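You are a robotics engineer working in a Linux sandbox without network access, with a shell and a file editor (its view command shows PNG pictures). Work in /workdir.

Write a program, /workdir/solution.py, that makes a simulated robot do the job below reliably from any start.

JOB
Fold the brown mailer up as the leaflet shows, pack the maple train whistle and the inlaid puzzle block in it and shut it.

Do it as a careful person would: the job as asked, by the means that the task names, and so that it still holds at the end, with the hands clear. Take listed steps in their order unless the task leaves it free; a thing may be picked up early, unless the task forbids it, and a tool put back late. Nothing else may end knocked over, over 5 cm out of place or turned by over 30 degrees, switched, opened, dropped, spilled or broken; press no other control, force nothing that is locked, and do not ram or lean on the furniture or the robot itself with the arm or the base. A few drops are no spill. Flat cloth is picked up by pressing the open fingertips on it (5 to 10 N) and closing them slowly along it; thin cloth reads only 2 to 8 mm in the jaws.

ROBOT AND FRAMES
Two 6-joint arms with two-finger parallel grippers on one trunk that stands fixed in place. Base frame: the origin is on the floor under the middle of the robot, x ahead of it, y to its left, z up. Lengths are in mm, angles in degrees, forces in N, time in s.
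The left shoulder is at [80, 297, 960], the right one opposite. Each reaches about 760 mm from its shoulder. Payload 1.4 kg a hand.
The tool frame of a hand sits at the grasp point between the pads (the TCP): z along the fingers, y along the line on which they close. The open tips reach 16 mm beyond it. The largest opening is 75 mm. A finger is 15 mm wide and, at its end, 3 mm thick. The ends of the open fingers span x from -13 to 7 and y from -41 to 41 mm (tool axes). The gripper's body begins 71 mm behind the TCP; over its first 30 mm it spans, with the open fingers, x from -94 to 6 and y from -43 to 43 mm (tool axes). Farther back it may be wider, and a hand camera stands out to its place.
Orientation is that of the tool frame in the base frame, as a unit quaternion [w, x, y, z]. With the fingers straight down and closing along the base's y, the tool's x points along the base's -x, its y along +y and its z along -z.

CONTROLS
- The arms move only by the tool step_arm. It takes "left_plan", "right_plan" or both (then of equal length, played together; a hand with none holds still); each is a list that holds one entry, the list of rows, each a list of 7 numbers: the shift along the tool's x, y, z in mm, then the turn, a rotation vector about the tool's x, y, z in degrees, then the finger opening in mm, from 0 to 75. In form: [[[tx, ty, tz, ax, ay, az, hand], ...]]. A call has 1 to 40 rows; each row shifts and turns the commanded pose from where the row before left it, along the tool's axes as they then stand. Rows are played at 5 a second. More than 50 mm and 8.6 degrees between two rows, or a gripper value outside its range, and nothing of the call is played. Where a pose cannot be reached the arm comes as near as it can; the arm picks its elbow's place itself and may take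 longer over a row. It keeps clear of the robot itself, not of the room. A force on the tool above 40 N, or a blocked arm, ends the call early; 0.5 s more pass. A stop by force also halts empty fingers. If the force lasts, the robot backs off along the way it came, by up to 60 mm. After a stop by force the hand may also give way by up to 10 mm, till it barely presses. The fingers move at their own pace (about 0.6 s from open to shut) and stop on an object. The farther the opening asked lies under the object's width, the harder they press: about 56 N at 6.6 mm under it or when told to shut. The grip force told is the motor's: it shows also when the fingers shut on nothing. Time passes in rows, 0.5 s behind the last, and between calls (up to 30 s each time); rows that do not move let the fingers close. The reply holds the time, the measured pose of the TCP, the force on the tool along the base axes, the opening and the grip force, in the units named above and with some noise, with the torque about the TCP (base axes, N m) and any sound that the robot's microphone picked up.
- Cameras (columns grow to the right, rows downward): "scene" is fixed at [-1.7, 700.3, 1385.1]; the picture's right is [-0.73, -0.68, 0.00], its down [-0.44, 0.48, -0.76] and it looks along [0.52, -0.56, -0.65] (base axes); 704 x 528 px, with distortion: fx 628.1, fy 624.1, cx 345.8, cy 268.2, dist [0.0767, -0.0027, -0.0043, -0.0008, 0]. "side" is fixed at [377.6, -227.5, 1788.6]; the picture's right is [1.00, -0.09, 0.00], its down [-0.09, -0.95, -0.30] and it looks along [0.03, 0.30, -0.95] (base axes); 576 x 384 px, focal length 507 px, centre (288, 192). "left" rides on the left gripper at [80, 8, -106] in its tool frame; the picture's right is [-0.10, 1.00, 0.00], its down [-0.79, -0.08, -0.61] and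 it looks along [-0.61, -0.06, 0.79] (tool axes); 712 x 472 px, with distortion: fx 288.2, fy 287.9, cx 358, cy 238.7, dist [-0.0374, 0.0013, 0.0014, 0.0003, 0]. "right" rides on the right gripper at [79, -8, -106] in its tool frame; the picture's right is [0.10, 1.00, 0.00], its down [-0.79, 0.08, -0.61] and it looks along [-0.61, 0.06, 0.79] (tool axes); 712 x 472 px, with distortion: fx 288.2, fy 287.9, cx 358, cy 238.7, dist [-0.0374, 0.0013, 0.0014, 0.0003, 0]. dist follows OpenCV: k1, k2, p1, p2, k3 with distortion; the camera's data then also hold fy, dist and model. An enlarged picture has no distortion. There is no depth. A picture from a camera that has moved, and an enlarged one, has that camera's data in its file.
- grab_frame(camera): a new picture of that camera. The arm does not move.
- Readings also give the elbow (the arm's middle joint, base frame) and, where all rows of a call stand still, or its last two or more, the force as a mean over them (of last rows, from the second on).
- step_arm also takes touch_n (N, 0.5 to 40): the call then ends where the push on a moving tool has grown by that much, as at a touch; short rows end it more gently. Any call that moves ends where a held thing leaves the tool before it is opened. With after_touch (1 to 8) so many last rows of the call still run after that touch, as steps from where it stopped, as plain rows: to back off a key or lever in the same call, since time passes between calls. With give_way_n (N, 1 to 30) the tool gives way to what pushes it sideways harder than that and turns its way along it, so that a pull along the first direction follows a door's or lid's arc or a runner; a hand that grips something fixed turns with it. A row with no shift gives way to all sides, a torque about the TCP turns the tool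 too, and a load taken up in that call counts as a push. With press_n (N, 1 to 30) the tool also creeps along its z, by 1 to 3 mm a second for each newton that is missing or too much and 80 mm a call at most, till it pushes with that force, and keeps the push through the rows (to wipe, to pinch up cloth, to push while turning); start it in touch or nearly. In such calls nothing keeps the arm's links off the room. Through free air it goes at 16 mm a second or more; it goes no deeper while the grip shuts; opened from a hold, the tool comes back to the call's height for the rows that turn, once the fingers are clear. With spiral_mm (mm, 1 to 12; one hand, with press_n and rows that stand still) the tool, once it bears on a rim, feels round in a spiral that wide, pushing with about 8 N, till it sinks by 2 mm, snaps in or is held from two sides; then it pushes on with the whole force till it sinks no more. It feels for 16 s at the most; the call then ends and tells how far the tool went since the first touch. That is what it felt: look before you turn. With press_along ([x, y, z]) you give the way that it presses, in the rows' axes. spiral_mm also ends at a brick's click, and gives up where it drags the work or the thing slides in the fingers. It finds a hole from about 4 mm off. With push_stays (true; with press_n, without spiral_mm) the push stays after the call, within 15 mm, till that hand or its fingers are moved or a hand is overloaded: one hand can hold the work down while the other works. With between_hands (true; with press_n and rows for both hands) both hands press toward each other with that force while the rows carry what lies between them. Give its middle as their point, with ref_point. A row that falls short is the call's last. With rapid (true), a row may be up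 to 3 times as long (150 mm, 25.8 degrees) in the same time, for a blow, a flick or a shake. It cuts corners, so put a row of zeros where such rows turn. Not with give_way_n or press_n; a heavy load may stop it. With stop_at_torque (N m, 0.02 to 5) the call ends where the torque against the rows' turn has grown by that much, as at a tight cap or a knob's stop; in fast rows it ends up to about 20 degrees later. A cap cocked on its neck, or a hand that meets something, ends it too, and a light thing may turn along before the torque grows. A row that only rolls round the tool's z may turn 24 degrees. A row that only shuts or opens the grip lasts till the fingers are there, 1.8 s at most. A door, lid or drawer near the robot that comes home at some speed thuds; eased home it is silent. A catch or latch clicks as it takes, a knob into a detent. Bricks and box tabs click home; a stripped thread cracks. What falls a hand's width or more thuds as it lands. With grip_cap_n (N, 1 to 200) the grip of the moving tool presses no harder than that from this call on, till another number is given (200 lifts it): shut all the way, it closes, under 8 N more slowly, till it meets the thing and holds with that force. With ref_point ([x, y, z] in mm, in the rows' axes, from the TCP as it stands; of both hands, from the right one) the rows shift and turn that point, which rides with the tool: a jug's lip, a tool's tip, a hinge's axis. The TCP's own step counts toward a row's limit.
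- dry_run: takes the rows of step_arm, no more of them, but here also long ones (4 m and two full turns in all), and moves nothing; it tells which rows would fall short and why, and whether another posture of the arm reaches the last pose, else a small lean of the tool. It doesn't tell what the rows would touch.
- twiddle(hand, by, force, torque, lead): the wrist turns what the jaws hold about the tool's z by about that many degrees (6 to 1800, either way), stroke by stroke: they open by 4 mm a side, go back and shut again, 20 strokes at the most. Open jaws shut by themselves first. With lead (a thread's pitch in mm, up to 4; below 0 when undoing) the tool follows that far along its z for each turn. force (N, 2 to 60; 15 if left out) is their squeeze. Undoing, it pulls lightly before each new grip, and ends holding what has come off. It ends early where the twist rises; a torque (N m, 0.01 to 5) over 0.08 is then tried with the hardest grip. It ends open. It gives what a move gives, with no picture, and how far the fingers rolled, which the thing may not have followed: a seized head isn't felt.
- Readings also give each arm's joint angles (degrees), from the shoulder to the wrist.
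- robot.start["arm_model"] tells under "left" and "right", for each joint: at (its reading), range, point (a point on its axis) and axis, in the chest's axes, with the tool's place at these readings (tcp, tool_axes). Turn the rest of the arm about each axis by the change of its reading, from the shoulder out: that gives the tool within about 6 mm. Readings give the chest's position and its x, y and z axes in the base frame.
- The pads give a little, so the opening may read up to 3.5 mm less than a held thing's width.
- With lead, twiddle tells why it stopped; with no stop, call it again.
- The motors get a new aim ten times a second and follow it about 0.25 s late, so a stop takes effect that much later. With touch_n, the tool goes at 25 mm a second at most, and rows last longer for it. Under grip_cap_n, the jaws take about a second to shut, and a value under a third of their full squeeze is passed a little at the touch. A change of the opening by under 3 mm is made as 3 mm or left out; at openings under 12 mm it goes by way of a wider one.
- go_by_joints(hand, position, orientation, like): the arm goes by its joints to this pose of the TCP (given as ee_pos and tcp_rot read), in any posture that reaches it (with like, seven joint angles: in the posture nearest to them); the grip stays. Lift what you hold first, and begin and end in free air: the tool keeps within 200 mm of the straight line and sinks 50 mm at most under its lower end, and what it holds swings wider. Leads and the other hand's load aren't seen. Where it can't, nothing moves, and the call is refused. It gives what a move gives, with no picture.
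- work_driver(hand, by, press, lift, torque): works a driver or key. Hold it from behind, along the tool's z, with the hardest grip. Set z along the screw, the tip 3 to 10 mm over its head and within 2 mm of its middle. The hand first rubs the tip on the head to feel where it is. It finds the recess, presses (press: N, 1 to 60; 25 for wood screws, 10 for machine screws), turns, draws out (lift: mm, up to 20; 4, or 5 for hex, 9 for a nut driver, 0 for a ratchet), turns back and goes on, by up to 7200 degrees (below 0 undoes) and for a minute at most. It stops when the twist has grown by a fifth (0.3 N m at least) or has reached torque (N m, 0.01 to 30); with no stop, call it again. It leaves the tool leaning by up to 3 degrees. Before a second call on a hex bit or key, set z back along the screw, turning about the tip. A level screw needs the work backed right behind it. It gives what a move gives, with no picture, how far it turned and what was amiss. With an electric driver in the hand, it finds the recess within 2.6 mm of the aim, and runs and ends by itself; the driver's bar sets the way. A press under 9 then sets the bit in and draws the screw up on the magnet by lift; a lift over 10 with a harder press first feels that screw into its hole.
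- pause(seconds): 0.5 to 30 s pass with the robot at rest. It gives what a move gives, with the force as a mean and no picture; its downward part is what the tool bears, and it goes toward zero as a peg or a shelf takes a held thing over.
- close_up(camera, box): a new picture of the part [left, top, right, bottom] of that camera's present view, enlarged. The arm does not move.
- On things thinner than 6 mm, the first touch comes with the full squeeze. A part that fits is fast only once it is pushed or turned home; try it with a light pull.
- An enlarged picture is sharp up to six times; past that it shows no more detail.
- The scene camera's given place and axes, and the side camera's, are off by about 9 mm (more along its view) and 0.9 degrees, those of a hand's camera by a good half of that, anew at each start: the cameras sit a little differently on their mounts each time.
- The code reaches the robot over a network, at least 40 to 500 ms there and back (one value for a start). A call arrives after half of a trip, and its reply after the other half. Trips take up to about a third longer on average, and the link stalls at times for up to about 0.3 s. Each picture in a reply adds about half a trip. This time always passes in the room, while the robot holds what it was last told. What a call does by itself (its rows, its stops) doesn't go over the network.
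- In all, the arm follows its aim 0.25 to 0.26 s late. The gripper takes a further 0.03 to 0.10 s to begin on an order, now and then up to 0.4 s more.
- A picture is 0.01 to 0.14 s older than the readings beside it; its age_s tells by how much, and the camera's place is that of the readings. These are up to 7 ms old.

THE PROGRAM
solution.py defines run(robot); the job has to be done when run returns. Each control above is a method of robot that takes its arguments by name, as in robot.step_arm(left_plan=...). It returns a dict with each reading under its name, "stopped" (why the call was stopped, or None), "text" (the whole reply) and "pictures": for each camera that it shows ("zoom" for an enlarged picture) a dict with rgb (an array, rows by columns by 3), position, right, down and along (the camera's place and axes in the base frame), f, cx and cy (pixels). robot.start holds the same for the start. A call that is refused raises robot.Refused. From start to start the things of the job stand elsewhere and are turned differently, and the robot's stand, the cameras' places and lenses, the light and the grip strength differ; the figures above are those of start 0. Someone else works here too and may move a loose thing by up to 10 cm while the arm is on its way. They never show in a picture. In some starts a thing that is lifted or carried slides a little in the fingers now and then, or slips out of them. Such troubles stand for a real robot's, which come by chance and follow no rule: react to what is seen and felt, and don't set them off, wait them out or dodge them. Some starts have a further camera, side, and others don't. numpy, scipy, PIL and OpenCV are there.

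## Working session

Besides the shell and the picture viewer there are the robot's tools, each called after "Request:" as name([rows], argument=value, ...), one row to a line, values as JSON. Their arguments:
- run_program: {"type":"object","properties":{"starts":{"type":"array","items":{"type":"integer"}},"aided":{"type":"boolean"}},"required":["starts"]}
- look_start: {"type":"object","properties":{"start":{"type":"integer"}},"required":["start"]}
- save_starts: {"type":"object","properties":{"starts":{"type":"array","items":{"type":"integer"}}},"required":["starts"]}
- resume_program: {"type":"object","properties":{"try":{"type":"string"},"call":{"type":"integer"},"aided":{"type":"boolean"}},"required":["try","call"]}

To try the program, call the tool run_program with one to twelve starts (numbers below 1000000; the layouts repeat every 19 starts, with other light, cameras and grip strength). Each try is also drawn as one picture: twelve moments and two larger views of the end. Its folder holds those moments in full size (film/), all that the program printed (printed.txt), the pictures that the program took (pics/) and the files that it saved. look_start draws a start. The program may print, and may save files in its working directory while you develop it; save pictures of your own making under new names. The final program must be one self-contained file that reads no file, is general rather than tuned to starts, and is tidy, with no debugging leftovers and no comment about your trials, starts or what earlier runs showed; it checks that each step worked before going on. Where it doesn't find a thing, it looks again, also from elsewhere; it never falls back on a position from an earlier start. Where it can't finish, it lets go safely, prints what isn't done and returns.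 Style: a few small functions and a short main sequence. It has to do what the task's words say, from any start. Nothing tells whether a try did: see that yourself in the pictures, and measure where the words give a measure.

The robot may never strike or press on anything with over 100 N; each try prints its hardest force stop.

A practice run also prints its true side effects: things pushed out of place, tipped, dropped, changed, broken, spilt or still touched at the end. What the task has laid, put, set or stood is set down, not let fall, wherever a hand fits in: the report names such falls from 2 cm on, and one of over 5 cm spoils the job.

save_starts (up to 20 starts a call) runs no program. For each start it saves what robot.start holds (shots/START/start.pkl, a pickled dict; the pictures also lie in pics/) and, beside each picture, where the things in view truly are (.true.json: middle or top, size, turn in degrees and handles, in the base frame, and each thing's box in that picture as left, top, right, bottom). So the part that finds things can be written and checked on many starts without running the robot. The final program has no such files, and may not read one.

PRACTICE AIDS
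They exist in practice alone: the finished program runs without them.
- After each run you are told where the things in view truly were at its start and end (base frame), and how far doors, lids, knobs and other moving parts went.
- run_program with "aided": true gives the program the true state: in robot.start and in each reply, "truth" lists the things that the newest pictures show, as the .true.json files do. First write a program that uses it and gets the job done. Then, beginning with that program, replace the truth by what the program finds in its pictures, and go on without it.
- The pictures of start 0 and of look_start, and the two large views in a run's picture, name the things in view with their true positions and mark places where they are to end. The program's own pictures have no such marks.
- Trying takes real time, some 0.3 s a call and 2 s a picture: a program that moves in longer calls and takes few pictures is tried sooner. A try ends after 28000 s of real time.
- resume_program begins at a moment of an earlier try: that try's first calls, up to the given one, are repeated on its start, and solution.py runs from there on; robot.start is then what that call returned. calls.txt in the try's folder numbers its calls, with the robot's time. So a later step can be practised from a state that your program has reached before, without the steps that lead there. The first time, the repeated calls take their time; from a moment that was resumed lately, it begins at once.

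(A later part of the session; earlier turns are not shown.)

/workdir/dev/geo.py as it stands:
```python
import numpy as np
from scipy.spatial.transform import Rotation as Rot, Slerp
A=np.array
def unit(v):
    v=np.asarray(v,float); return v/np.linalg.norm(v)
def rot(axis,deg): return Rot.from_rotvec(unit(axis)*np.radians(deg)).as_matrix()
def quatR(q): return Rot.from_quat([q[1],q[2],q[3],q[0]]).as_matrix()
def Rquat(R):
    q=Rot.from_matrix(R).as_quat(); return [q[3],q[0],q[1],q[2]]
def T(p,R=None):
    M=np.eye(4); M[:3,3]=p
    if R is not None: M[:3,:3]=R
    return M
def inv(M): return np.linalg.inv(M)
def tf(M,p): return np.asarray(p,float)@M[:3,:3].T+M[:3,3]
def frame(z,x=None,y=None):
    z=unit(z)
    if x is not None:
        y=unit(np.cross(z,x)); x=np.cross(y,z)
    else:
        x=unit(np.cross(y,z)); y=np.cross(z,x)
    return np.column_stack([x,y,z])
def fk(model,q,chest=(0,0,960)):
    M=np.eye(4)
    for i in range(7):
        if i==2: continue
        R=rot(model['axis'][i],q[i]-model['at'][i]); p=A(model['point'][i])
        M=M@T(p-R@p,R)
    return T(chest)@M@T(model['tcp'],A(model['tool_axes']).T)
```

```bash
cd /workdir/dev && cat >> geo.py << 'EOF'
SIDE={'left':1,'right':-1}
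LO=A([-148,-88,2,-88,2,-118.]); HI=A([173,118,175,88,178,118.])
def ik(hand,M):
    """joint angles (6) and margin; None if out of reach"""
    s=SIDE[hand]; R=M[:3,:3]; W=tf(M,[-44,0,-166.3])-[60,300*s,960]
    az=np.arctan2(W[1],W[0]); f=A([np.cos(az),np.sin(az),0]); n=A([-f[1],f[0],0]); z=R[:,2]
    yaw=np.degrees(np.arcsin(np.clip(z@n,-1,1))); a3=np.arctan2(z@f,z[2])%(2*np.pi)
    if a3>1.75*np.pi: a3-=2*np.pi
    r=W@f-20-74*np.sin(a3); h=W[2]-74*np.cos(a3); d=np.hypot(r,h)
    c=(d*d-264**2-252.2**2)/(2*264*252.2)
    if c>1: return None
    e=np.arccos(max(c,-1)); a1=np.arctan2(r,h)-np.arctan2(252.2*np.sin(e),264+252.2*np.cos(e))
    q2=np.degrees(a1); q4=np.degrees(e)+13.77; q5=np.degrees(a3)-q2-q4
    x0=f*np.cos(a3)-A([0,0,1])*np.sin(a3)
    roll=np.degrees(np.arctan2(np.cross(x0,R[:,0])@z,x0@R[:,0]))
    return A([-s*np.degrees(az),q2,q4,q5,90+s*yaw,-s*roll])
def margin(hand,M):
    q=ik(hand,M)
    if q is None: return -99
    return min((q-LO).min(),(HI-q).min(),q[2]-13.77-10)
EOF
python3 -c "
import pickle
from geo import *
np.set_printoptions(precision=2,suppress=True,linewidth=150)
d=pickle.load(open(f'../shots/0/start.pkl','rb'))
for h in ['left','right']:
  for q in ([20,30,0,80,40,120,50],[-20,50,0,60,-20,50,-100]):
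    M=fk(d['arm_model'][h],q); print(h,q,ik(h,M))
"
cat > lib.py << 'EOF'
import numpy as np, cv2, os, pickle, json
from geo import *
np.set_printoptions(precision=1,suppress=True,linewidth=170)
HANDS=('left','right')
class Bot:
    def __init__(s,robot,state=None):
        s.robot=robot; s.r=robot.start; s.n=0
        s.cmd={h:s.meas(h) for h in HANDS}; s.grip={h:75. for h in HANDS}
        s.truth={}; s.note(s.r); s.mem={}
        if state:
            tr,n=state
            st=pickle.load(open(f'/workdir/runs/{tr}/state.pkl','rb'))[n]
            s.cmd,s.grip,s.mem,s.n=st['cmd'],st['grip'],st['mem'],n
            s.truth={**st['truth'],**s.truth}; s.r=st['r']
        s.hist={}
    def note(s,r):
        for t in r.get('truth',[]) or []: s.truth[t['name'].replace('brown mailer ','')]=t
    def save(s):
        import copy
        s.hist[s.n]=copy.deepcopy(dict(cmd=s.cmd,grip=s.grip,mem=s.mem,truth=s.truth,r={k:v for k,v in s.r.items() if k not in('pictures','truth')}))
        pickle.dump(s.hist,open('state.pkl','wb'))
    def call(s,name,**k):
        s.n+=1
        r=getattr(s.robot,name)(**k); s.note(r)
        if 'left_ee_pos' in r: s.r=r
        return r
    def meas(s,h): return T(s.r[h+'_ee_pos'],quatR(s.r[h+'_tcp_rot']))
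    def force(s,h): return A(s.r.get(h+'_mean force',s.r[h+'_contact_force']))
    def pic(s,cam,box=None):
        r=s.call('grab_frame',camera=cam) if box is None else s.call('close_up',camera=cam,box=[int(b) for b in box])
        s.save()
        return r['pictures'][cam if box is None else 'zoom']
    def move(s,left=None,right=None,step=30,turn=8,hold=0,**kw):
        """each: list of (pose or None, grip or None) waypoints, equal length"""
        W={h:w for h,w in (('left',left),('right',right)) if w is not None}
        W={h:(w if isinstance(w,list) else [w]) for h,w in W.items()}
        W={h:[(x if isinstance(x,tuple) else (x,None)) for x in w] for h,w in W.items()}
        N=max(len(w) for w in W.values())
        cur={h:s.cmd[h] for h in W}; g={h:s.grip[h] for h in W}; seq={h:[] for h in W}
        for i in range(N):
            tg={}; n=1
            for h in W:
                M,gg=W[h][min(i,len(W[h])-1)]
                M=cur[h] if M is None else M; gg=g[h] if gg is None else gg
                rv=Rot.from_matrix(cur[h][:3,:3].T@M[:3,:3]).as_rotvec()
                n=max(n,int(np.ceil(np.linalg.norm(M[:3,3]-cur[h][:3,3])/step-1e-6)),int(np.ceil(np.degrees(np.linalg.norm(rv))/turn-1e-6)))
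                tg[h]=(M,gg,rv)
            for h,(M,gg,rv) in tg.items():
                for k in range(1,n+1):
                    a=k/n
                    seq[h].append((T(cur[h][:3,3]*(1-a)+M[:3,3]*a,cur[h][:3,:3]@Rot.from_rotvec(rv*a).as_matrix()),g[h]*(1-a)+gg*a))
                cur[h]=M; g[h]=gg
        for h in W: seq[h]+= [seq[h][-1]]*hold
        for h in W:
            ms=[margin(h,M) for M,_ in seq[h]]
            if min(ms)<0: print('!! reach',h,round(min(ms)),int(np.argmin(ms)),len(ms),ik(h,seq[h][int(np.argmin(ms))][0]))
        L=len(seq[list(W)[0]])
        for i in range(0,L,40):
            plans={}
            for h in W:
                rows=[]; c=s.cmd[h]
                for M,gg in seq[h][i:i+40]:
                    D=inv(c)@M
                    rows.append([float(x) for x in (*D[:3,3],*Rot.from_matrix(D[:3,:3]).as_rotvec(degrees=True),gg)]); c=M
                plans[h+'_plan']=[rows]; s.cmd[h]=c; s.grip[h]=gg
            r=s.call('step_arm',**plans,**kw)
            if r['stopped']:
                print('STOPPED',s.n,r['stopped'])
                for h in W: s.cmd[h]=s.meas(h)
                break
        s.save()
        return r
    def err(s,h):
        m=s.meas(h); return m[:3,3]-s.cmd[h][:3,3], Rot.from_matrix(m[:3,:3]@s.cmd[h][:3,:3].T).as_rotvec(degrees=True)
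    def show(s,tag='',hands=HANDS):
        print(f'[{s.n}] {tag}',*[f"{h[0]}: p{s.meas(h)[:3,3]} e{s.err(h)[0]} r{s.err(h)[1]} F{s.force(h)} w{s.r[h+'_gripper_width']}" for h in hands])
    def angles(s):
        ab={'front wall':'F','back wall':'B','left outer wall':'LO','left wall top':'LT','left inner wall':'LI','right outer wall':'RO','right wall top':'RT','right inner wall':'RI','left front ear':'lfe','left back ear':'lbe','right front ear':'rfe','right back ear':'rbe'}
        m=s.truth.get('brown mailer',{})
        return ' '.join(f"{ab.get(k,k)}={t['now']:.0f}" for k,t in sorted(s.truth.items(),key=lambda x:list(ab).index(x[0]) if x[0] in ab else 99) if 'now' in t and abs(t['now'])>0.6)+f" | {m.get('centre')} {m.get('yaw')} t{m.get('tilt')}"
def proj(p,P):
    P=np.atleast_2d(P)-p['position']; z=P@p['along']; x=P@p['right']/z; y=P@p['down']/z
    if 'dist' in p:
        k1,k2,p1,p2,k3=p['dist']; r2=x*x+y*y; g=1+r2*(k1+r2*(k2+r2*k3))
        x,y=x*g+2*p1*x*y+p2*(r2+2*x*x),y*g+p1*(r2+2*y*y)+2*p2*x*y
    return np.column_stack([p['cx']+p['f']*x,p['cy']+p.get('fy',p['f'])*y])
def zoom(b,cam,P,rad):
    p=b.mem['cams'][cam]; c=proj(p,P)[0]; r=rad*p['f']/((A(P)-p['position'])@p['along']); H,W=p['shape']
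    box=[max(0,c[0]-r*4/3),max(0,c[1]-r),min(W,c[0]+r*4/3),min(H,c[1]+r)]
    return b.pic(cam,box)
def init_cams(b):
    b.mem['cams']={c:{**{k:v for k,v in p.items() if k!='rgb'},'shape':p['rgb'].shape[:2]} for c,p in b.robot.start['pictures'].items() if c in('scene','side')}
EOF
cat > /workdir/solution.py << 'EOF'
import sys; sys.path.insert(0,'/workdir/dev')
from lib import *
def run(robot):
    b=Bot(robot); init_cams(b)
    P=A([380,120,900.]); cam=b.mem['cams']['side']['position']; print(cam)
    v=unit(cam-P)
    z=unit(np.cross(v,[1,0,0])); z=-z if z[1]>0 else z
    z=unit(A([1,-0.4,0])-v*(A([1,-0.4,0])@v))
    P=A([560,100,1000.]); v=unit(cam-P); z=unit(A([1,-0.4,0])-v*(A([1,-0.4,0])@v))
    b.move(left=T([450,150,1050],b.cmd['left'][:3,:3]))
    for R,g in ((frame(z,x=-v),75),(frame(z,x=-v),0),(frame(z,y=v),0),(frame(z,y=-v),75)):
        M=T(P,R)
        if R[:,1]@v<-0.5: b.move(left=T(P,frame(z,x=-v)))
        b.move(left=(M,g),hold=4); b.show()
        for rad,back in ((110,70),(45,20)):
            p=zoom(b,'side',tf(M,[-20*(rad>50),0,-back]),rad)
            pickle.dump((p,b.meas('left')),open(f'g_{b.n}.pkl','wb'))
EOF
```

```text
left [20, 30, 0, 80, 40, 120, 50] [ 20.01  29.99  80.01  39.99 120.01  50.  ]
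left [-20, 50, 0, 60, -20, 50, -100] [ -20.     50.02   59.93  -19.95   50.   -100.  ]
right [20, 30, 0, 80, 40, 120, 50] [ 20.    30.    79.99  40.   120.    50.  ]
right [-20, 50, 0, 60, -20, 50, -100] [ -20.     49.98   60.06  -20.04   50.   -100.  ]
```

Request:
run_program(starts=[1])

```text
start 1: the program ran to its end; ended at 21 s after 14 calls; force stops 0; side effects: none; picture: runs/004_start1/film.png
truly, at the start (base frame, mm): brown mailer middle [330.0, 99.0, 741.0], turned -103.0 degrees; maple train whistle middle [310.0, -261.0, 752.0], turned 172.0 degrees; brown mailer inside top [334.0, 98.0, 743.0], turned -103.0 degrees; inlaid puzzle block middle [293.0, -346.0, 752.0], turned 165.0 degrees; order tray middle [302.0, -305.0, 746.0], turned 169.0 degrees; brown mailer front wall middle [244.0, 118.0, 741.0], turned to 0.0 degrees (shut 90.0, open 0.0); brown mailer back wall middle [417.0, 80.0, 741.0], turned to -0.0 degrees (shut 90.0, open 0.0); brown mailer right outer wall middle [303.0, -26.0, 741.0], turned to -0.0 degrees (shut 90.0, open 0.0); brown mailer left outer wall middle [358.0, 224.0, 741.0], turned to -0.0 degrees (shut 90.0, open 0.0); brown mailer right front ear middle [219.0, 0.0, 741.0], turned to -0.0 degrees (shut 90.0, open 0.0); brown mailer right inner wall middle [289.0, -89.0, 741.0], turned to 0.0 degrees (shut 90.0, open 0.0); brown mailer right back ear middle [389.0, -38.0, 741.0], turned to 0.0 degrees (shut 90.0, open 0.0); brown mailer right wall top middle [296.0, -58.0, 741.0], turned to 0.0 degrees (shut 90.0, open 0.0); brown mailer left front ear middle [272.0, 236.0, 741.0], turned to -0.0 degrees (shut 90.0, open 0.0); brown mailer left back ear middle [442.0, 199.0, 741.0],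 turned to 0.0 degrees (shut 90.0, open 0.0); brown mailer left wall top middle [365.0, 256.0, 741.0], turned to 0.0 degrees (shut 90.0, open 0.0)
truly, at the end (base frame, mm): brown mailer middle [330.0, 99.0, 741.0], turned -103.0 degrees; maple train whistle middle [310.0, -261.0, 752.0], turned 172.0 degrees; brown mailer inside top [334.0, 98.0, 743.0], turned -103.0 degrees; inlaid puzzle block middle [293.0, -346.0, 752.0], turned 165.0 degrees; brown mailer lid middle [502.0, 61.0, 741.0], turned to -0.0 degrees (shut 90.0, open 0.0); order tray middle [302.0, -305.0, 746.0], turned 169.0 degrees; brown mailer back wall middle [417.0, 80.0, 741.0], turned to -0.0 degrees (shut 90.0, open 0.0); brown mailer tuck flap middle [583.0, 43.0, 741.0], turned to -0.0 degrees (shut 90.0, open 0.0); brown mailer left lid wing middle [526.0, 167.0, 741.0], turned to 0.0 degrees (shut 90.0, open 0.0); brown mailer right lid wing middle [479.0, -45.0, 741.0], turned to 0.0 degrees (shut 90.0, open 0.0); brown mailer left back ear middle [442.0, 199.0, 741.0], turned to 0.0 degrees (shut 90.0, open 0.0); brown mailer right inner wall middle [289.0, -89.0, 741.0], turned to 0.0 degrees (shut 90.0, open 0.0); brown mailer right back ear middle [389.0, -38.0, 741.0], turned to 0.0 degrees (shut 90.0, open 0.0); brown mailer right wall top middle [296.0, -58.0, 741.0], turned to 0.0 degrees (shut 90.0, open 0.0); brown mailer left outer wall middle [358.0, 224.0, 741.0], turned to -0.0 degrees (shut 90.0, open 0.0); brown mailer right outer wall middle [303.0, -26.0, 741.0], turned to -0.0 degrees (shut 90.0, open 0.0)
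truly, parts that move: brown mailer front wall turns from 90 (shut) to 0 (open) degrees: 0 at the start, 0 to 0 on the way, 0 at the end; brown mailer back wall turns from 90 (shut) to 0 (open) degrees: -0 at the start, -0 to -0 on the way, -0 at the end; brown mailer right outer wall turns from 90 (shut) to 0 (open) degrees: -0 at the start, -0 to -0 on the way, -0 at the end; brown mailer left outer wall turns from 90 (shut) to 0 (open) degrees: -0 at the start, -0 to -0 on the way, -0 at the end; brown mailer right front ear turns from 90 (shut) to 0 (open) degrees: -0 at the start, -0 to -0 on the way, -0 at the end; brown mailer right inner wall turns from 90 (shut) to 0 (open) degrees: 0 at the start, 0 to 0 on the way, 0 at the end; brown mailer right back ear turns from 90 (shut) to 0 (open) degrees: 0 at the start, 0 to 0 on the way, 0 at the end; brown mailer right wall top turns from 90 (shut) to 0 (open) degrees: 0 at the start, 0 to 0 on the way, 0 at the end
[ 280.7  315.8 1751.4]
!! reach left -99 4 6 None
!! reach left -99 0 19 None
[2]  l: p[475.8  74.9 958.1] e[-84.2 -25.1 -41.9] r[ 3.4 16.3  1.3] F[-0.5  1.2  2. ] w75.0 r: p[ 315.2 -233.5  952.7] e[0.1 0.  0. ] r[0. 0. 0.] F[0.3 0.  0.2] w75.0
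!! reach left -12 0 5 [  22.4   38.7  127.7 -100.3   93.5    6.5]
[5]  l: p[475.5  74.4 958. ] e[-84.5 -25.6 -42. ] r[ 3.4 16.4  1.2] F[-0.1  0.3  0.1] w0.0 r: p[ 315.2 -233.5  952.7] e[0.1 0.  0. ] r[0. 0. 0.] F[ 0.1 -0.   0.1] w75.0
!! reach left -15 11 16 [  29.5   48.1  120.7 -103.1  100.   -86.5]
[8]  l: p[475.5  75.4 957.7] e[-84.5 -24.6 -42.3] r[-27.3  26.6  -8. ] F[-0.8  1.1  1.7] w0.0 r: p[ 315.2 -233.5  952.7] e[0.1 0.  0. ] r[0. 0. 0.] F[-0.5 -0.5  0.3] w75.0
!! reach left -15 0 12 [  29.4   46.8  121.6 -102.7   99.9  -78.9]
!! reach left -17 11 16 [  16.6   50.1  120.8 -104.8   88.3   98.8]
[12]  l: p[477.4  71.  964. ] e[-82.6 -29.  -36. ] r[52.4  0.1 15. ] F[-0.2 -0.2  0.9] w6.1 r: p[ 315.2 -233.5  952.6] e[ 0.1  0.  -0.1] r[0. 0. 0.] F[-0.1 -0.1  1.1] w75.0
```

```bash
cd /workdir; cat > dev/mont.py << 'EOF'
#!/usr/bin/env python3
"""mont.py [run] [-c cols] [-w width] [-n numbers,..] : montage of the pictures a run took"""
import sys,glob,cv2,numpy as np,argparse,os
ap=argparse.ArgumentParser(); ap.add_argument('run',nargs='?'); ap.add_argument('-c',type=int,default=3); ap.add_argument('-w',type=int,default=528); ap.add_argument('-r',default=None); ap.add_argument('-g',default='pics/*.png'); ap.add_argument('-o',default='m'); ap.add_argument('--gamma',type=float,default=1)
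a=ap.parse_args()
run=sorted(glob.glob('/workdir/runs/*'),key=os.path.getmtime)[-1] if not a.run else glob.glob(f'/workdir/runs/{a.run}*')[0]
fs=[f for f in sorted(glob.glob(run+'/'+a.g)) if not os.path.basename(f).startswith('000_')]
if a.r: fs=eval('fs['+a.r+']') if ':' in a.r else [fs[int(i)] for i in a.r.split(',')]
H=a.w*3//4; ims=[]
for f in fs:
    im=cv2.imread(f); k=min(a.w/im.shape[1],H/im.shape[0]); im=cv2.resize(im,None,fx=k,fy=k,interpolation=cv2.INTER_AREA)
    if a.gamma!=1: im=(255*(im/255.)**a.gamma).astype(np.uint8)
    c=np.zeros((H,a.w,3),np.uint8); c[:im.shape[0],:im.shape[1]]=im[:H,:a.w]; cv2.putText(c,os.path.basename(f)[:-4],(4,16),0,0.55,(0,0,255),2); ims.append(c)
while len(ims)%a.c: ims.append(np.zeros_like(ims[0]))
cv2.imwrite(f'/workdir/my/{a.o}.png',np.vstack([np.hstack(ims[i:i+a.c]) for i in range(0,len(ims),a.c)])); print(run,len(fs))
EOF
cat > dev/last.sh << 'EOF'
d=$(ls -dt /workdir/runs/* | head -1); echo $d; cut -c1-${1:-260} $d/printed.txt
EOF
chmod +x dev/mont.py dev/last.sh; dev/last.sh; dev/mont.py -c 4 -w 500 --gamma 0.6
```

```text
/workdir/runs/004_start1
[ 280.7  315.8 1751.4]
!! reach left -99 4 6 None
!! reach left -99 0 19 None
[2]  l: p[475.8  74.9 958.1] e[-84.2 -25.1 -41.9] r[ 3.4 16.3  1.3] F[-0.5  1.2  2. ] w75.0 r: p[ 315.2 -233.5  952.7] e[0.1 0.  0. ] r[0. 0. 0.] F[0.3 0.  0.2] w75.0
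!! reach left -12 0 5 [  22.4   38.7  127.7 -100.3   93.5    6.5]
[5]  l: p[475.5  74.4 958. ] e[-84.5 -25.6 -42. ] r[ 3.4 16.4  1.2] F[-0.1  0.3  0.1] w0.0 r: p[ 315.2 -233.5  952.7] e[0.1 0.  0. ] r[0. 0. 0.] F[ 0.1 -0.   0.1] w75.0
!! reach left -15 11 16 [  29.5   48.1  120.7 -103.1  100.   -86.5]
[8]  l: p[475.5  75.4 957.7] e[-84.5 -24.6 -42.3] r[-27.3  26.6  -8. ] F[-0.8  1.1  1.7] w0.0 r: p[ 315.2 -233.5  952.7] e[0.1 0.  0. ] r[0. 0. 0.] F[-0.5 -0.5  0.3] w75.0
!! reach left -15 0 12 [  29.4   46.8  121.6 -102.7   99.9  -78.9]
!! reach left -17 11 16 [  16.6   50.1  120.8 -104.8   88.3   98.8]
[12]  l: p[477.4  71.  964. ] e[-82.6 -29.  -36. ] r[52.4  0.1 15. ] F[-0.2 -0.2  0.9] w6.1 r: p[ 315.2 -233.5  952.6] e[ 0.1  0.  -0.1] r[0. 0. 0.] F[-0.1 -0.1  1.1] w75.0
/workdir/runs/004_start1 8
```

View /workdir/my/m.png

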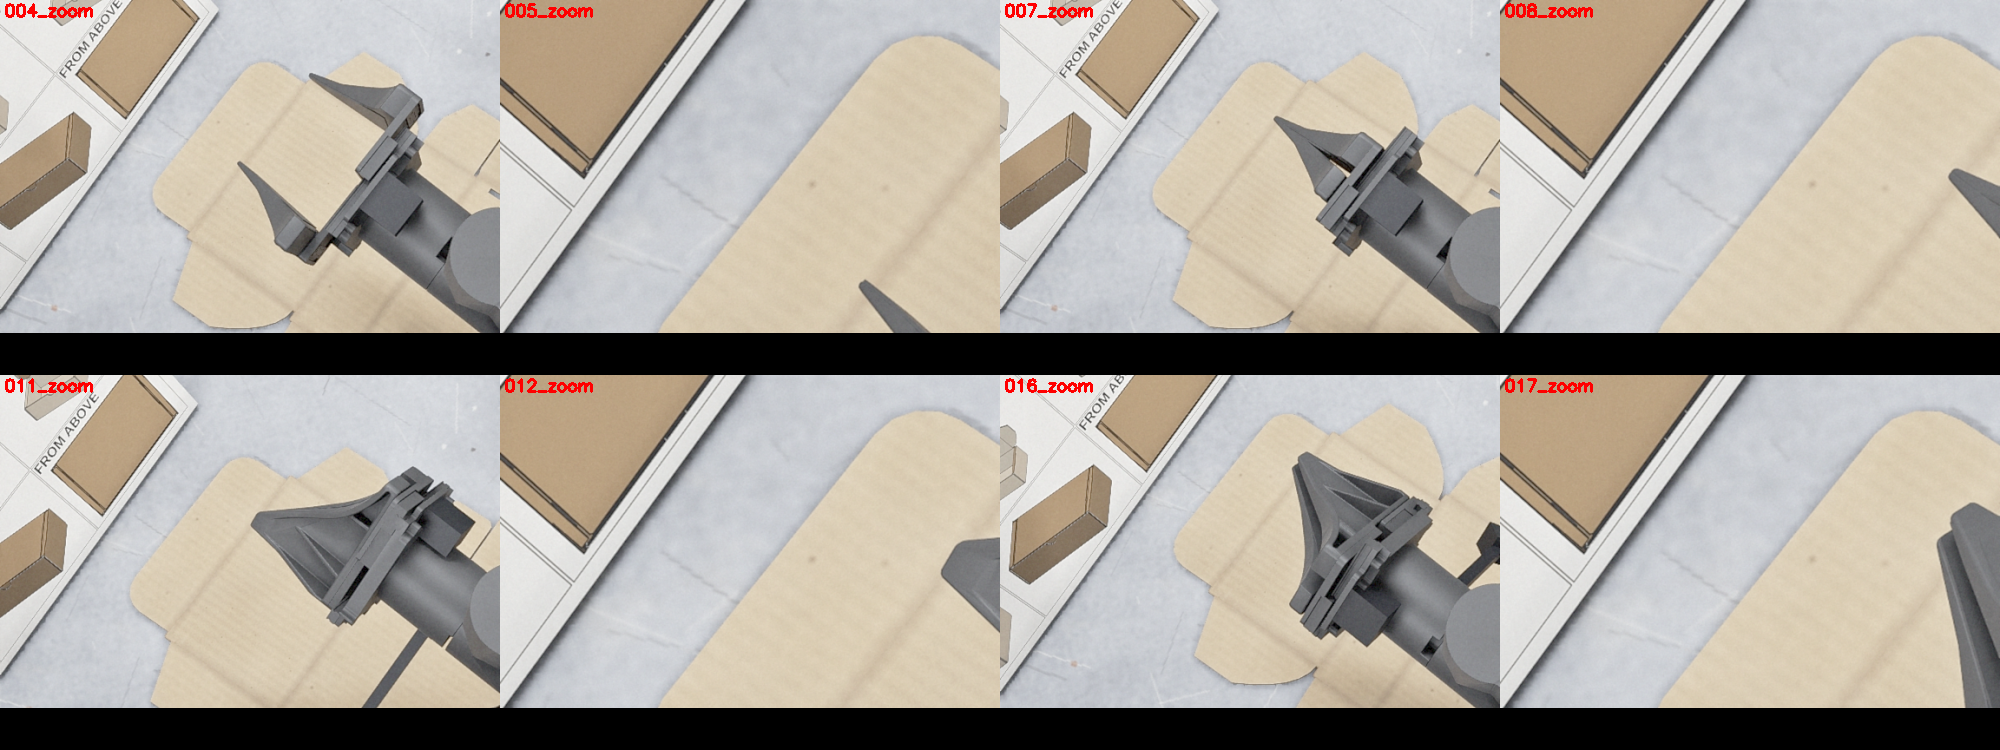

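```bash
cd /workdir; cat > /workdir/solution.py << 'EOF'
import sys; sys.path.insert(0,'/workdir/dev')
from lib import *
def run(robot):
    b=Bot(robot); init_cams(b)
    cam=b.mem['cams']['side']['position']
    P=A([450,700,1080.]); v=unit(cam-P); z=unit(A([1,1,0])-v*(A([1,1,0])@v))
    b.move(left=T([350,500,1000],rot([0,0,1],35)@frame([1,0,-1],x=[-1,0,0])))
    b.move(left=T([400,400,1000],rot([0,0,1],15)@frame([1,0,-1],x=[-1,0,0])))
    P=A([590,330,1130.]); v=unit(cam-P); z=unit(A([1,0,0])-v*(A([1,0,0])@v))
    P=A([520,300,1000.]); v=unit(cam-P); z=unit(A([1,0,-.35]))
    print(v,z)
EOF
python3 - << 'EOF'
import sys; sys.path.insert(0,'/workdir/dev')
from lib import *
for s in range(19):
    d=pickle.load(open(f'/workdir/shots/{s}/start.pkl','rb')); p=d['pictures']['side']
    best=None
    for x in range(200,520,40):
      for y in range(-200,500,40):
        for zz in (950,1000,1100):
          P=A([x,y,zz]); v=unit(p['position']-P); f=unit([x-60,y-300,0]); z=unit(f-v*(f@v))
          m=min(margin('left',T(P,R)) for R in (frame(z,x=-v),frame(z,y=v),frame(z,y=-v)))
          c=proj(p,[P,P-250*z])
          if m>5 and (c>40).all() and (c<[536,344]).all():
              sc=p['f']/np.linalg.norm(p['position']-P)
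              if best is None or sc>best[0]: best=(round(sc,2),x,y,zz,round(m))
    print(s,best)
EOF
```

```text
0 (np.float64(0.74), 360, -200, 1100, 28)
1 (np.float64(0.68), 400, 160, 1100, 12)
2 (np.float64(0.49), 360, 160, 1100, 5)
3 (np.float64(0.68), 440, 160, 1100, 14)
4 (np.float64(0.58), 480, -40, 1100, 24)
5 (np.float64(0.61), 480, 120, 1100, 27)
6 (np.float64(0.59), 480, -160, 1100, 27)
7 (np.float64(0.62), 400, 320, 1100, 15)
8 (np.float64(0.62), 200, -40, 1100, 21)
9 (np.float64(0.37), 480, 320, 1100, 20)
10 (np.float64(0.58), 480, 160, 1100, 23)
11 (np.float64(0.52), 440, -40, 1100, 25)
12 (np.float64(0.68), 480, -160, 1100, 11)
13 (np.float64(0.49), 240, 440, 1100, 11)
14 (np.float64(0.61), 480, 80, 1100, 25)
15 (np.float64(0.45), 440, -200, 1100, 6)
16 (np.float64(0.68), 320, 40, 1100, 12)
17 (np.float64(0.56), 240, -160, 1100, 28)
18 (np.float64(0.51), 320, -160, 1100, 23)
```

```bash
cd /workdir; cat > /workdir/solution.py << 'EOF'
import sys; sys.path.insert(0,'/workdir/dev')
from lib import *
def run(robot):
    b=Bot(robot); init_cams(b)
    cam=b.mem['cams']['side']['position']
    P=A([360,-200,1100.]); v=unit(cam-P); f=unit([300,-500,0]); z=unit(f-v*(f@v))
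    b.move(right=T([150,-550,1000],rot([0,0,1],-60)@b.cmd['right'][:3,:3]))
    b.move(left=T([380,0,1050],frame([1,-1,-1],x=[0,0,-1])))
    for R,g in ((frame(z,x=v),75),(frame(z,x=v),0),(frame(z,y=v),0),(frame(z,y=-v),75)):
        M=T(P,R)
        if R[:,1]@v<-0.5: b.move(left=T(P,frame(z,x=v)))
        b.move(left=(M,g),hold=4); b.show()
        for rad,back in ((120,90),(45,20)):
            p=zoom(b,'side',tf(M,[-20*(rad>50),0,-back]),rad)
            pickle.dump((p,b.meas('left')),open(f'g_{b.n}.pkl','wb'))
EOF
```

```text
(no output)
```

Request:
run_program(starts=[0])

```text
start 0: the program ran to its end; ended at 19 s after 15 calls; force stops 0; side effects: none; picture: runs/005_start0/film.png
truly, at the start (base frame, mm): brown mailer middle [315.0, 253.0, 741.0], turned -114.0 degrees; maple train whistle middle [444.0, -148.0, 752.0], turned -48.0 degrees; brown mailer inside top [318.0, 251.0, 743.0], turned -114.0 degrees; inlaid puzzle block middle [511.0, -93.0, 752.0], turned -55.0 degrees; brown mailer front wall middle [234.0, 290.0, 741.0], turned to 0.0 degrees (shut 90.0, open 0.0); brown mailer back wall middle [395.0, 216.0, 741.0], turned to -0.0 degrees (shut 90.0, open 0.0); brown mailer right outer wall middle [262.0, 136.0, 741.0], turned to -0.0 degrees (shut 90.0, open 0.0); brown mailer left outer wall middle [368.0, 370.0, 741.0], turned to -0.0 degrees (shut 90.0, open 0.0); brown mailer right front ear middle [185.0, 179.0, 741.0], turned to -0.0 degrees (shut 90.0, open 0.0); brown mailer left front ear middle [285.0, 399.0, 741.0], turned to -0.0 degrees (shut 90.0, open 0.0); brown mailer right back ear middle [344.0, 107.0, 741.0], turned to 0.0 degrees (shut 90.0, open 0.0); brown mailer right wall top middle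 [248.0, 107.0, 741.0], turned to 0.0 degrees (shut 90.0, open 0.0); brown mailer left back ear middle [444.0, 327.0, 741.0], turned to 0.0 degrees (shut 90.0, open 0.0); brown mailer left wall top middle [381.0, 400.0, 741.0], turned to 0.0 degrees (shut 90.0, open 0.0); brown mailer right inner wall middle [235.0, 77.0, 741.0], turned to 0.0 degrees (shut 90.0, open 0.0); brown mailer left inner wall middle [395.0, 429.0, 741.0], turned to 0.0 degrees (shut 90.0, open 0.0)
truly, at the end (base frame, mm): brown mailer middle [315.0, 253.0, 741.0], turned -114.0 degrees; maple train whistle middle [444.0, -148.0, 752.0], turned -48.0 degrees; brown mailer inside top [318.0, 251.0, 743.0], turned -114.0 degrees; inlaid puzzle block middle [511.0, -93.0, 752.0], turned -55.0 degrees; order tray middle [479.0, -120.0, 746.0], turned -51.0 degrees; brown mailer right lid wing middle [431.0, 81.0, 741.0], turned to 0.0 degrees (shut 90.0, open 0.0); brown mailer right back ear middle [344.0, 107.0, 741.0], turned to 0.0 degrees (shut 90.0, open 0.0); brown mailer right inner wall middle [235.0, 77.0, 741.0], turned to 0.0 degrees (shut 90.0, open 0.0); brown mailer right wall top middle [248.0, 107.0, 741.0], turned to 0.0 degrees (shut 90.0, open 0.0); brown mailer right outer wall middle [262.0, 136.0, 741.0], turned to -0.0 degrees (shut 90.0, open 0.0)
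truly, parts that move: brown mailer front wall turns from 90 (shut) to 0 (open) degrees: 0 at the start, 0 to 0 on the way, 0 at the end; brown mailer back wall turns from 90 (shut) to 0 (open) degrees: -0 at the start, -0 to -0 on the way, -0 at the end; brown mailer right outer wall turns from 90 (shut) to 0 (open) degrees: -0 at the start, -0 to -0 on the way, -0 at the end; brown mailer left outer wall turns from 90 (shut) to 0 (open) degrees: -0 at the start, -0 to -0 on the way, -0 at the end; brown mailer right front ear turns from 90 (shut) to 0 (open) degrees: -0 at the start, -0 to -0 on the way, -0 at the end; brown mailer left front ear turns from 90 (shut) to 0 (open) degrees: -0 at the start, -0 to -0 on the way, -0 at the end; brown mailer right back ear turns from 90 (shut) to 0 (open) degrees: 0 at the start, 0 to 0 on the way, 0 at the end; brown mailer right wall top turns from 90 (shut) to 0 (open) degrees: 0 at the start, 0 to 0 on the way, 0 at the end
!! reach left -62 21 26 [  59.    24.   111.9  -43.1   90.  -179.9]
[3]  l: p[ 368.  -131.9 1090.5] e[ 8.  68.1 -9.5] r[ 33.9 -44.3 -18.9] F[ 0.8 -0.5  1.1] w75.2 r: p[ 150.3 -549.3  997.9] e[ 0.3  0.7 -2.1] r[-0.2  0.2  0.5] F[-1.   2.2 -1.4] w75.2
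!! reach left -62 0 5 [  59.    24.   111.9  -43.1   90.  -179.9]
[6]  l: p[ 367.7 -132.1 1088.4] e[  7.7  67.9 -11.6] r[ 34.1 -43.9 -18.6] F[ 0.8 -0.1  1.1] w0.0 r: p[ 150.3 -549.3  997.9] e[ 0.3  0.7 -2.1] r[-0.2  0.2  0.5] F[-0.8  2.  -1. ] w75.2
!! reach left -54 0 16 [  59.8   23.9  111.8  -43.    90.8 -172.4]
[9]  l: p[ 367.7 -131.9 1088.1] e[  7.7  68.1 -11.9] r[  66.9 -127.8  -27.3] F[ 1.1 -0.6  0.8] w0.0 r: p[ 150.3 -549.4  997.9] e[ 0.3  0.6 -2.1] r[-0.2  0.2  0.5] F[-0.1  2.1 -0.6] w75.2
!! reach left -62 11 12 [  59.    24.   111.9  -43.1   90.  -179.9]
!! reach left -55 0 16 [ 58.2  23.9 111.8 -43.   89.2 172.5]
[13]  l: p[ 369.9 -133.7 1078.8] e[  9.9  66.3 -21.2] r[  66.7 -127.   -28.5] F[ 1.9 -2.   0.7] w75.2 r: p[ 150.2 -549.2  998.2] e[ 0.2  0.8 -1.8] r[-0.1  0.2  0.5] F[-0.5  1.1 -0.8] w75.2
```

```bash
cd /workdir; cat > dev/grid.py << 'EOF'
import sys,glob; sys.path.insert(0,'/workdir/dev')
from lib import *
run=sorted(glob.glob('/workdir/runs/*'),key=os.path.getmtime)[-1]
ims=[]
for i,f in enumerate(sorted(glob.glob(run+'/g_*.pkl'),key=lambda f:int(f.split('_')[-1][:-4]))):
    p,M=pickle.load(open(f,'rb'))
    big=i%2==0; k=2.2 if big else 5.5; 
    zs=np.arange(-210,40,1/k) if big else np.arange(-75,25,1/k); ws=np.arange(-115,115,1/k) if big else np.arange(-46,46,1/k)
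    Z,W=np.meshgrid(zs,ws,indexing='ij')
    P=np.stack([0*Z,W,Z],-1) if i<4 else np.stack([W,0*Z,Z],-1)
    uv=proj(p,tf(M,P.reshape(-1,3))).reshape(*Z.shape,2).astype(np.float32)
    im=cv2.remap(p['rgb'][...,::-1].copy(),uv[...,0],uv[...,1],cv2.INTER_CUBIC); im=(255*(im/255.)**0.55).astype(np.uint8)
    st=20 if big else 10
    for z in range(-200,41,st):
        r=int((z-zs[0])*k); cv2.line(im,(0,r),(999,r),(0,0,255) if z==0 else (255,160,0),1); cv2.putText(im,str(z),(0,r),0,0.4,(0,0,255))
    for w in range(-100,101,st):
        c=int((w-ws[0])*k); cv2.line(im,(c,0),(c,999),(0,0,255) if w==0 else (255,160,0),1); cv2.putText(im,str(w),(c,10),0,0.4,(0,0,255))
    ims.append(cv2.resize(im,(506,550)))
cv2.imwrite('/workdir/my/m.png',np.vstack([np.hstack(ims[0::2]),np.hstack(ims[1::2])]))
EOF
python3 dev/grid.py
```

```text
(no output)
```

View /workdir/my/m.png

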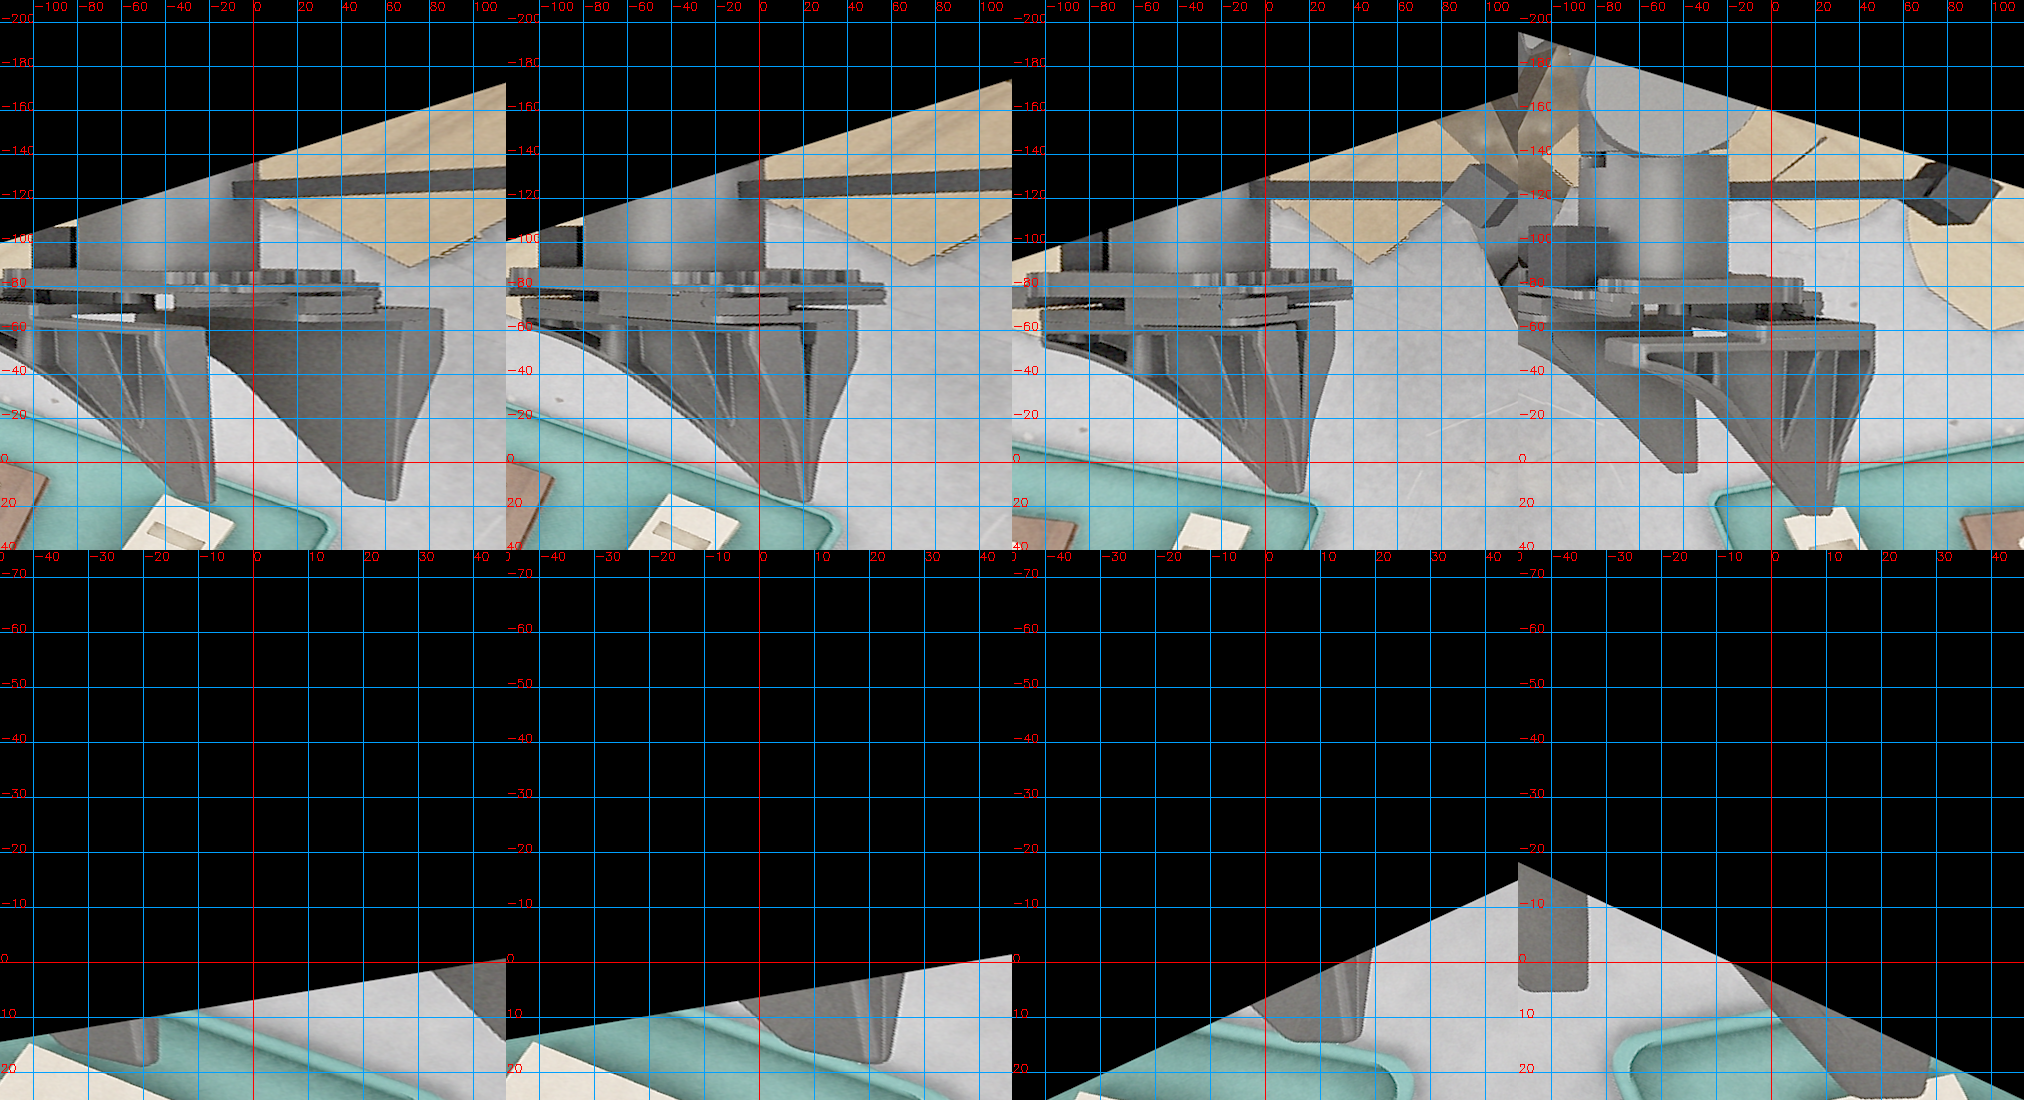

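```bash
cd /workdir; sed -i 's/frame(z,x=v)/frame(z,x=-v)/g' solution.py
```

```text
(no output)
```

Request:
run_program(starts=[0])

```text
start 0: the program ran to its end; ended at 21 s after 15 calls; force stops 0; side effects: none; picture: runs/006_start0/film.png
truly, at the start (base frame, mm): brown mailer middle [315.0, 253.0, 741.0], turned -114.0 degrees; maple train whistle middle [444.0, -148.0, 752.0], turned -48.0 degrees; brown mailer inside top [318.0, 251.0, 743.0], turned -114.0 degrees; inlaid puzzle block middle [511.0, -93.0, 752.0], turned -55.0 degrees; brown mailer front wall middle [234.0, 290.0, 741.0], turned to 0.0 degrees (shut 90.0, open 0.0); brown mailer back wall middle [395.0, 216.0, 741.0], turned to -0.0 degrees (shut 90.0, open 0.0); brown mailer right outer wall middle [262.0, 136.0, 741.0], turned to -0.0 degrees (shut 90.0, open 0.0); brown mailer left outer wall middle [368.0, 370.0, 741.0], turned to -0.0 degrees (shut 90.0, open 0.0); brown mailer right front ear middle [185.0, 179.0, 741.0], turned to -0.0 degrees (shut 90.0, open 0.0); brown mailer left front ear middle [285.0, 399.0, 741.0], turned to -0.0 degrees (shut 90.0, open 0.0); brown mailer right back ear middle [344.0, 107.0, 741.0], turned to 0.0 degrees (shut 90.0, open 0.0); brown mailer right wall top middle [248.0, 107.0, 741.0], turned to 0.0 degrees (shut 90.0, open 0.0); brown mailer left back ear middle [444.0, 327.0, 741.0], turned to 0.0 degrees (shut 90.0, open 0.0); brown mailer left wall top middle [381.0, 400.0, 741.0], turned to 0.0 degrees (shut 90.0, open 0.0); brown mailer right inner wall middle [235.0, 77.0, 741.0], turned to 0.0 degrees (shut 90.0, open 0.0); brown mailer left inner wall middle [395.0, 429.0, 741.0], turned to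 0.0 degrees (shut 90.0, open 0.0)
truly, at the end (base frame, mm): brown mailer middle [315.0, 253.0, 741.0], turned -114.0 degrees; maple train whistle middle [444.0, -148.0, 752.0], turned -48.0 degrees; brown mailer inside top [318.0, 251.0, 743.0], turned -114.0 degrees; inlaid puzzle block middle [511.0, -93.0, 752.0], turned -55.0 degrees; order tray middle [479.0, -120.0, 746.0], turned -51.0 degrees
truly, parts that move: brown mailer front wall turns from 90 (shut) to 0 (open) degrees: 0 at the start, 0 to 0 on the way, 0 at the end; brown mailer back wall turns from 90 (shut) to 0 (open) degrees: -0 at the start, -0 to -0 on the way, -0 at the end; brown mailer right outer wall turns from 90 (shut) to 0 (open) degrees: -0 at the start, -0 to -0 on the way, -0 at the end; brown mailer left outer wall turns from 90 (shut) to 0 (open) degrees: -0 at the start, -0 to -0 on the way, -0 at the end; brown mailer right front ear turns from 90 (shut) to 0 (open) degrees: -0 at the start, -0 to -0 on the way, -0 at the end; brown mailer left front ear turns from 90 (shut) to 0 (open) degrees: -0 at the start, -0 to -0 on the way, -0 at the end; brown mailer right back ear turns from 90 (shut) to 0 (open) degrees: 0 at the start, 0 to 0 on the way, 0 at the end; brown mailer right wall top turns from 90 (shut) to 0 (open) degrees: 0 at the start, 0 to 0 on the way, 0 at the end
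[3]  l: p[ 358.9 -195.8 1096.5] e[-1.1  4.2 -3.5] r[0.4 0.6 0.3] F[-1.7  2.5 -0.6] w75.2 r: p[ 150.3 -549.2  997.9] e[ 0.3  0.8 -2.1] r[-0.2  0.2  0.5] F[-0.6  1.9 -1.3] w75.2
[6]  l: p[ 359.1 -196.4 1097.8] e[-0.9  3.6 -2.2] r[-0.1  0.3  0.1] F[-0.7  1.   0.3] w0.0 r: p[ 150.3 -549.3  997.9] e[ 0.3  0.7 -2.1] r[-0.2  0.2  0.5] F[-0.8  1.9 -1.4] w75.2
[9]  l: p[ 361.9 -197.9 1106.2] e[1.9 2.1 6.2] r[-0.5  0.1  0.1] F[-0.2 -0.1  1.5] w0.0 r: p[ 150.4 -549.4  998. ] e[ 0.4  0.6 -2. ] r[-0.2  0.2  0.5] F[-0.6  1.8 -0.9] w75.2
[13]  l: p[ 359.  -200.1 1105.9] e[-1.  -0.1  5.9] r[-0.2 -0.6 -0. ] F[-0.2 -0.2  1.6] w75.2 r: p[ 150.3 -549.3  998.2] e[ 0.3  0.7 -1.8] r[-0.1  0.2  0.5] F[-0.3  1.4 -0.7] w75.2
```

```bash
cd /workdir; python3 dev/grid.py
```

```text
(no output)
```

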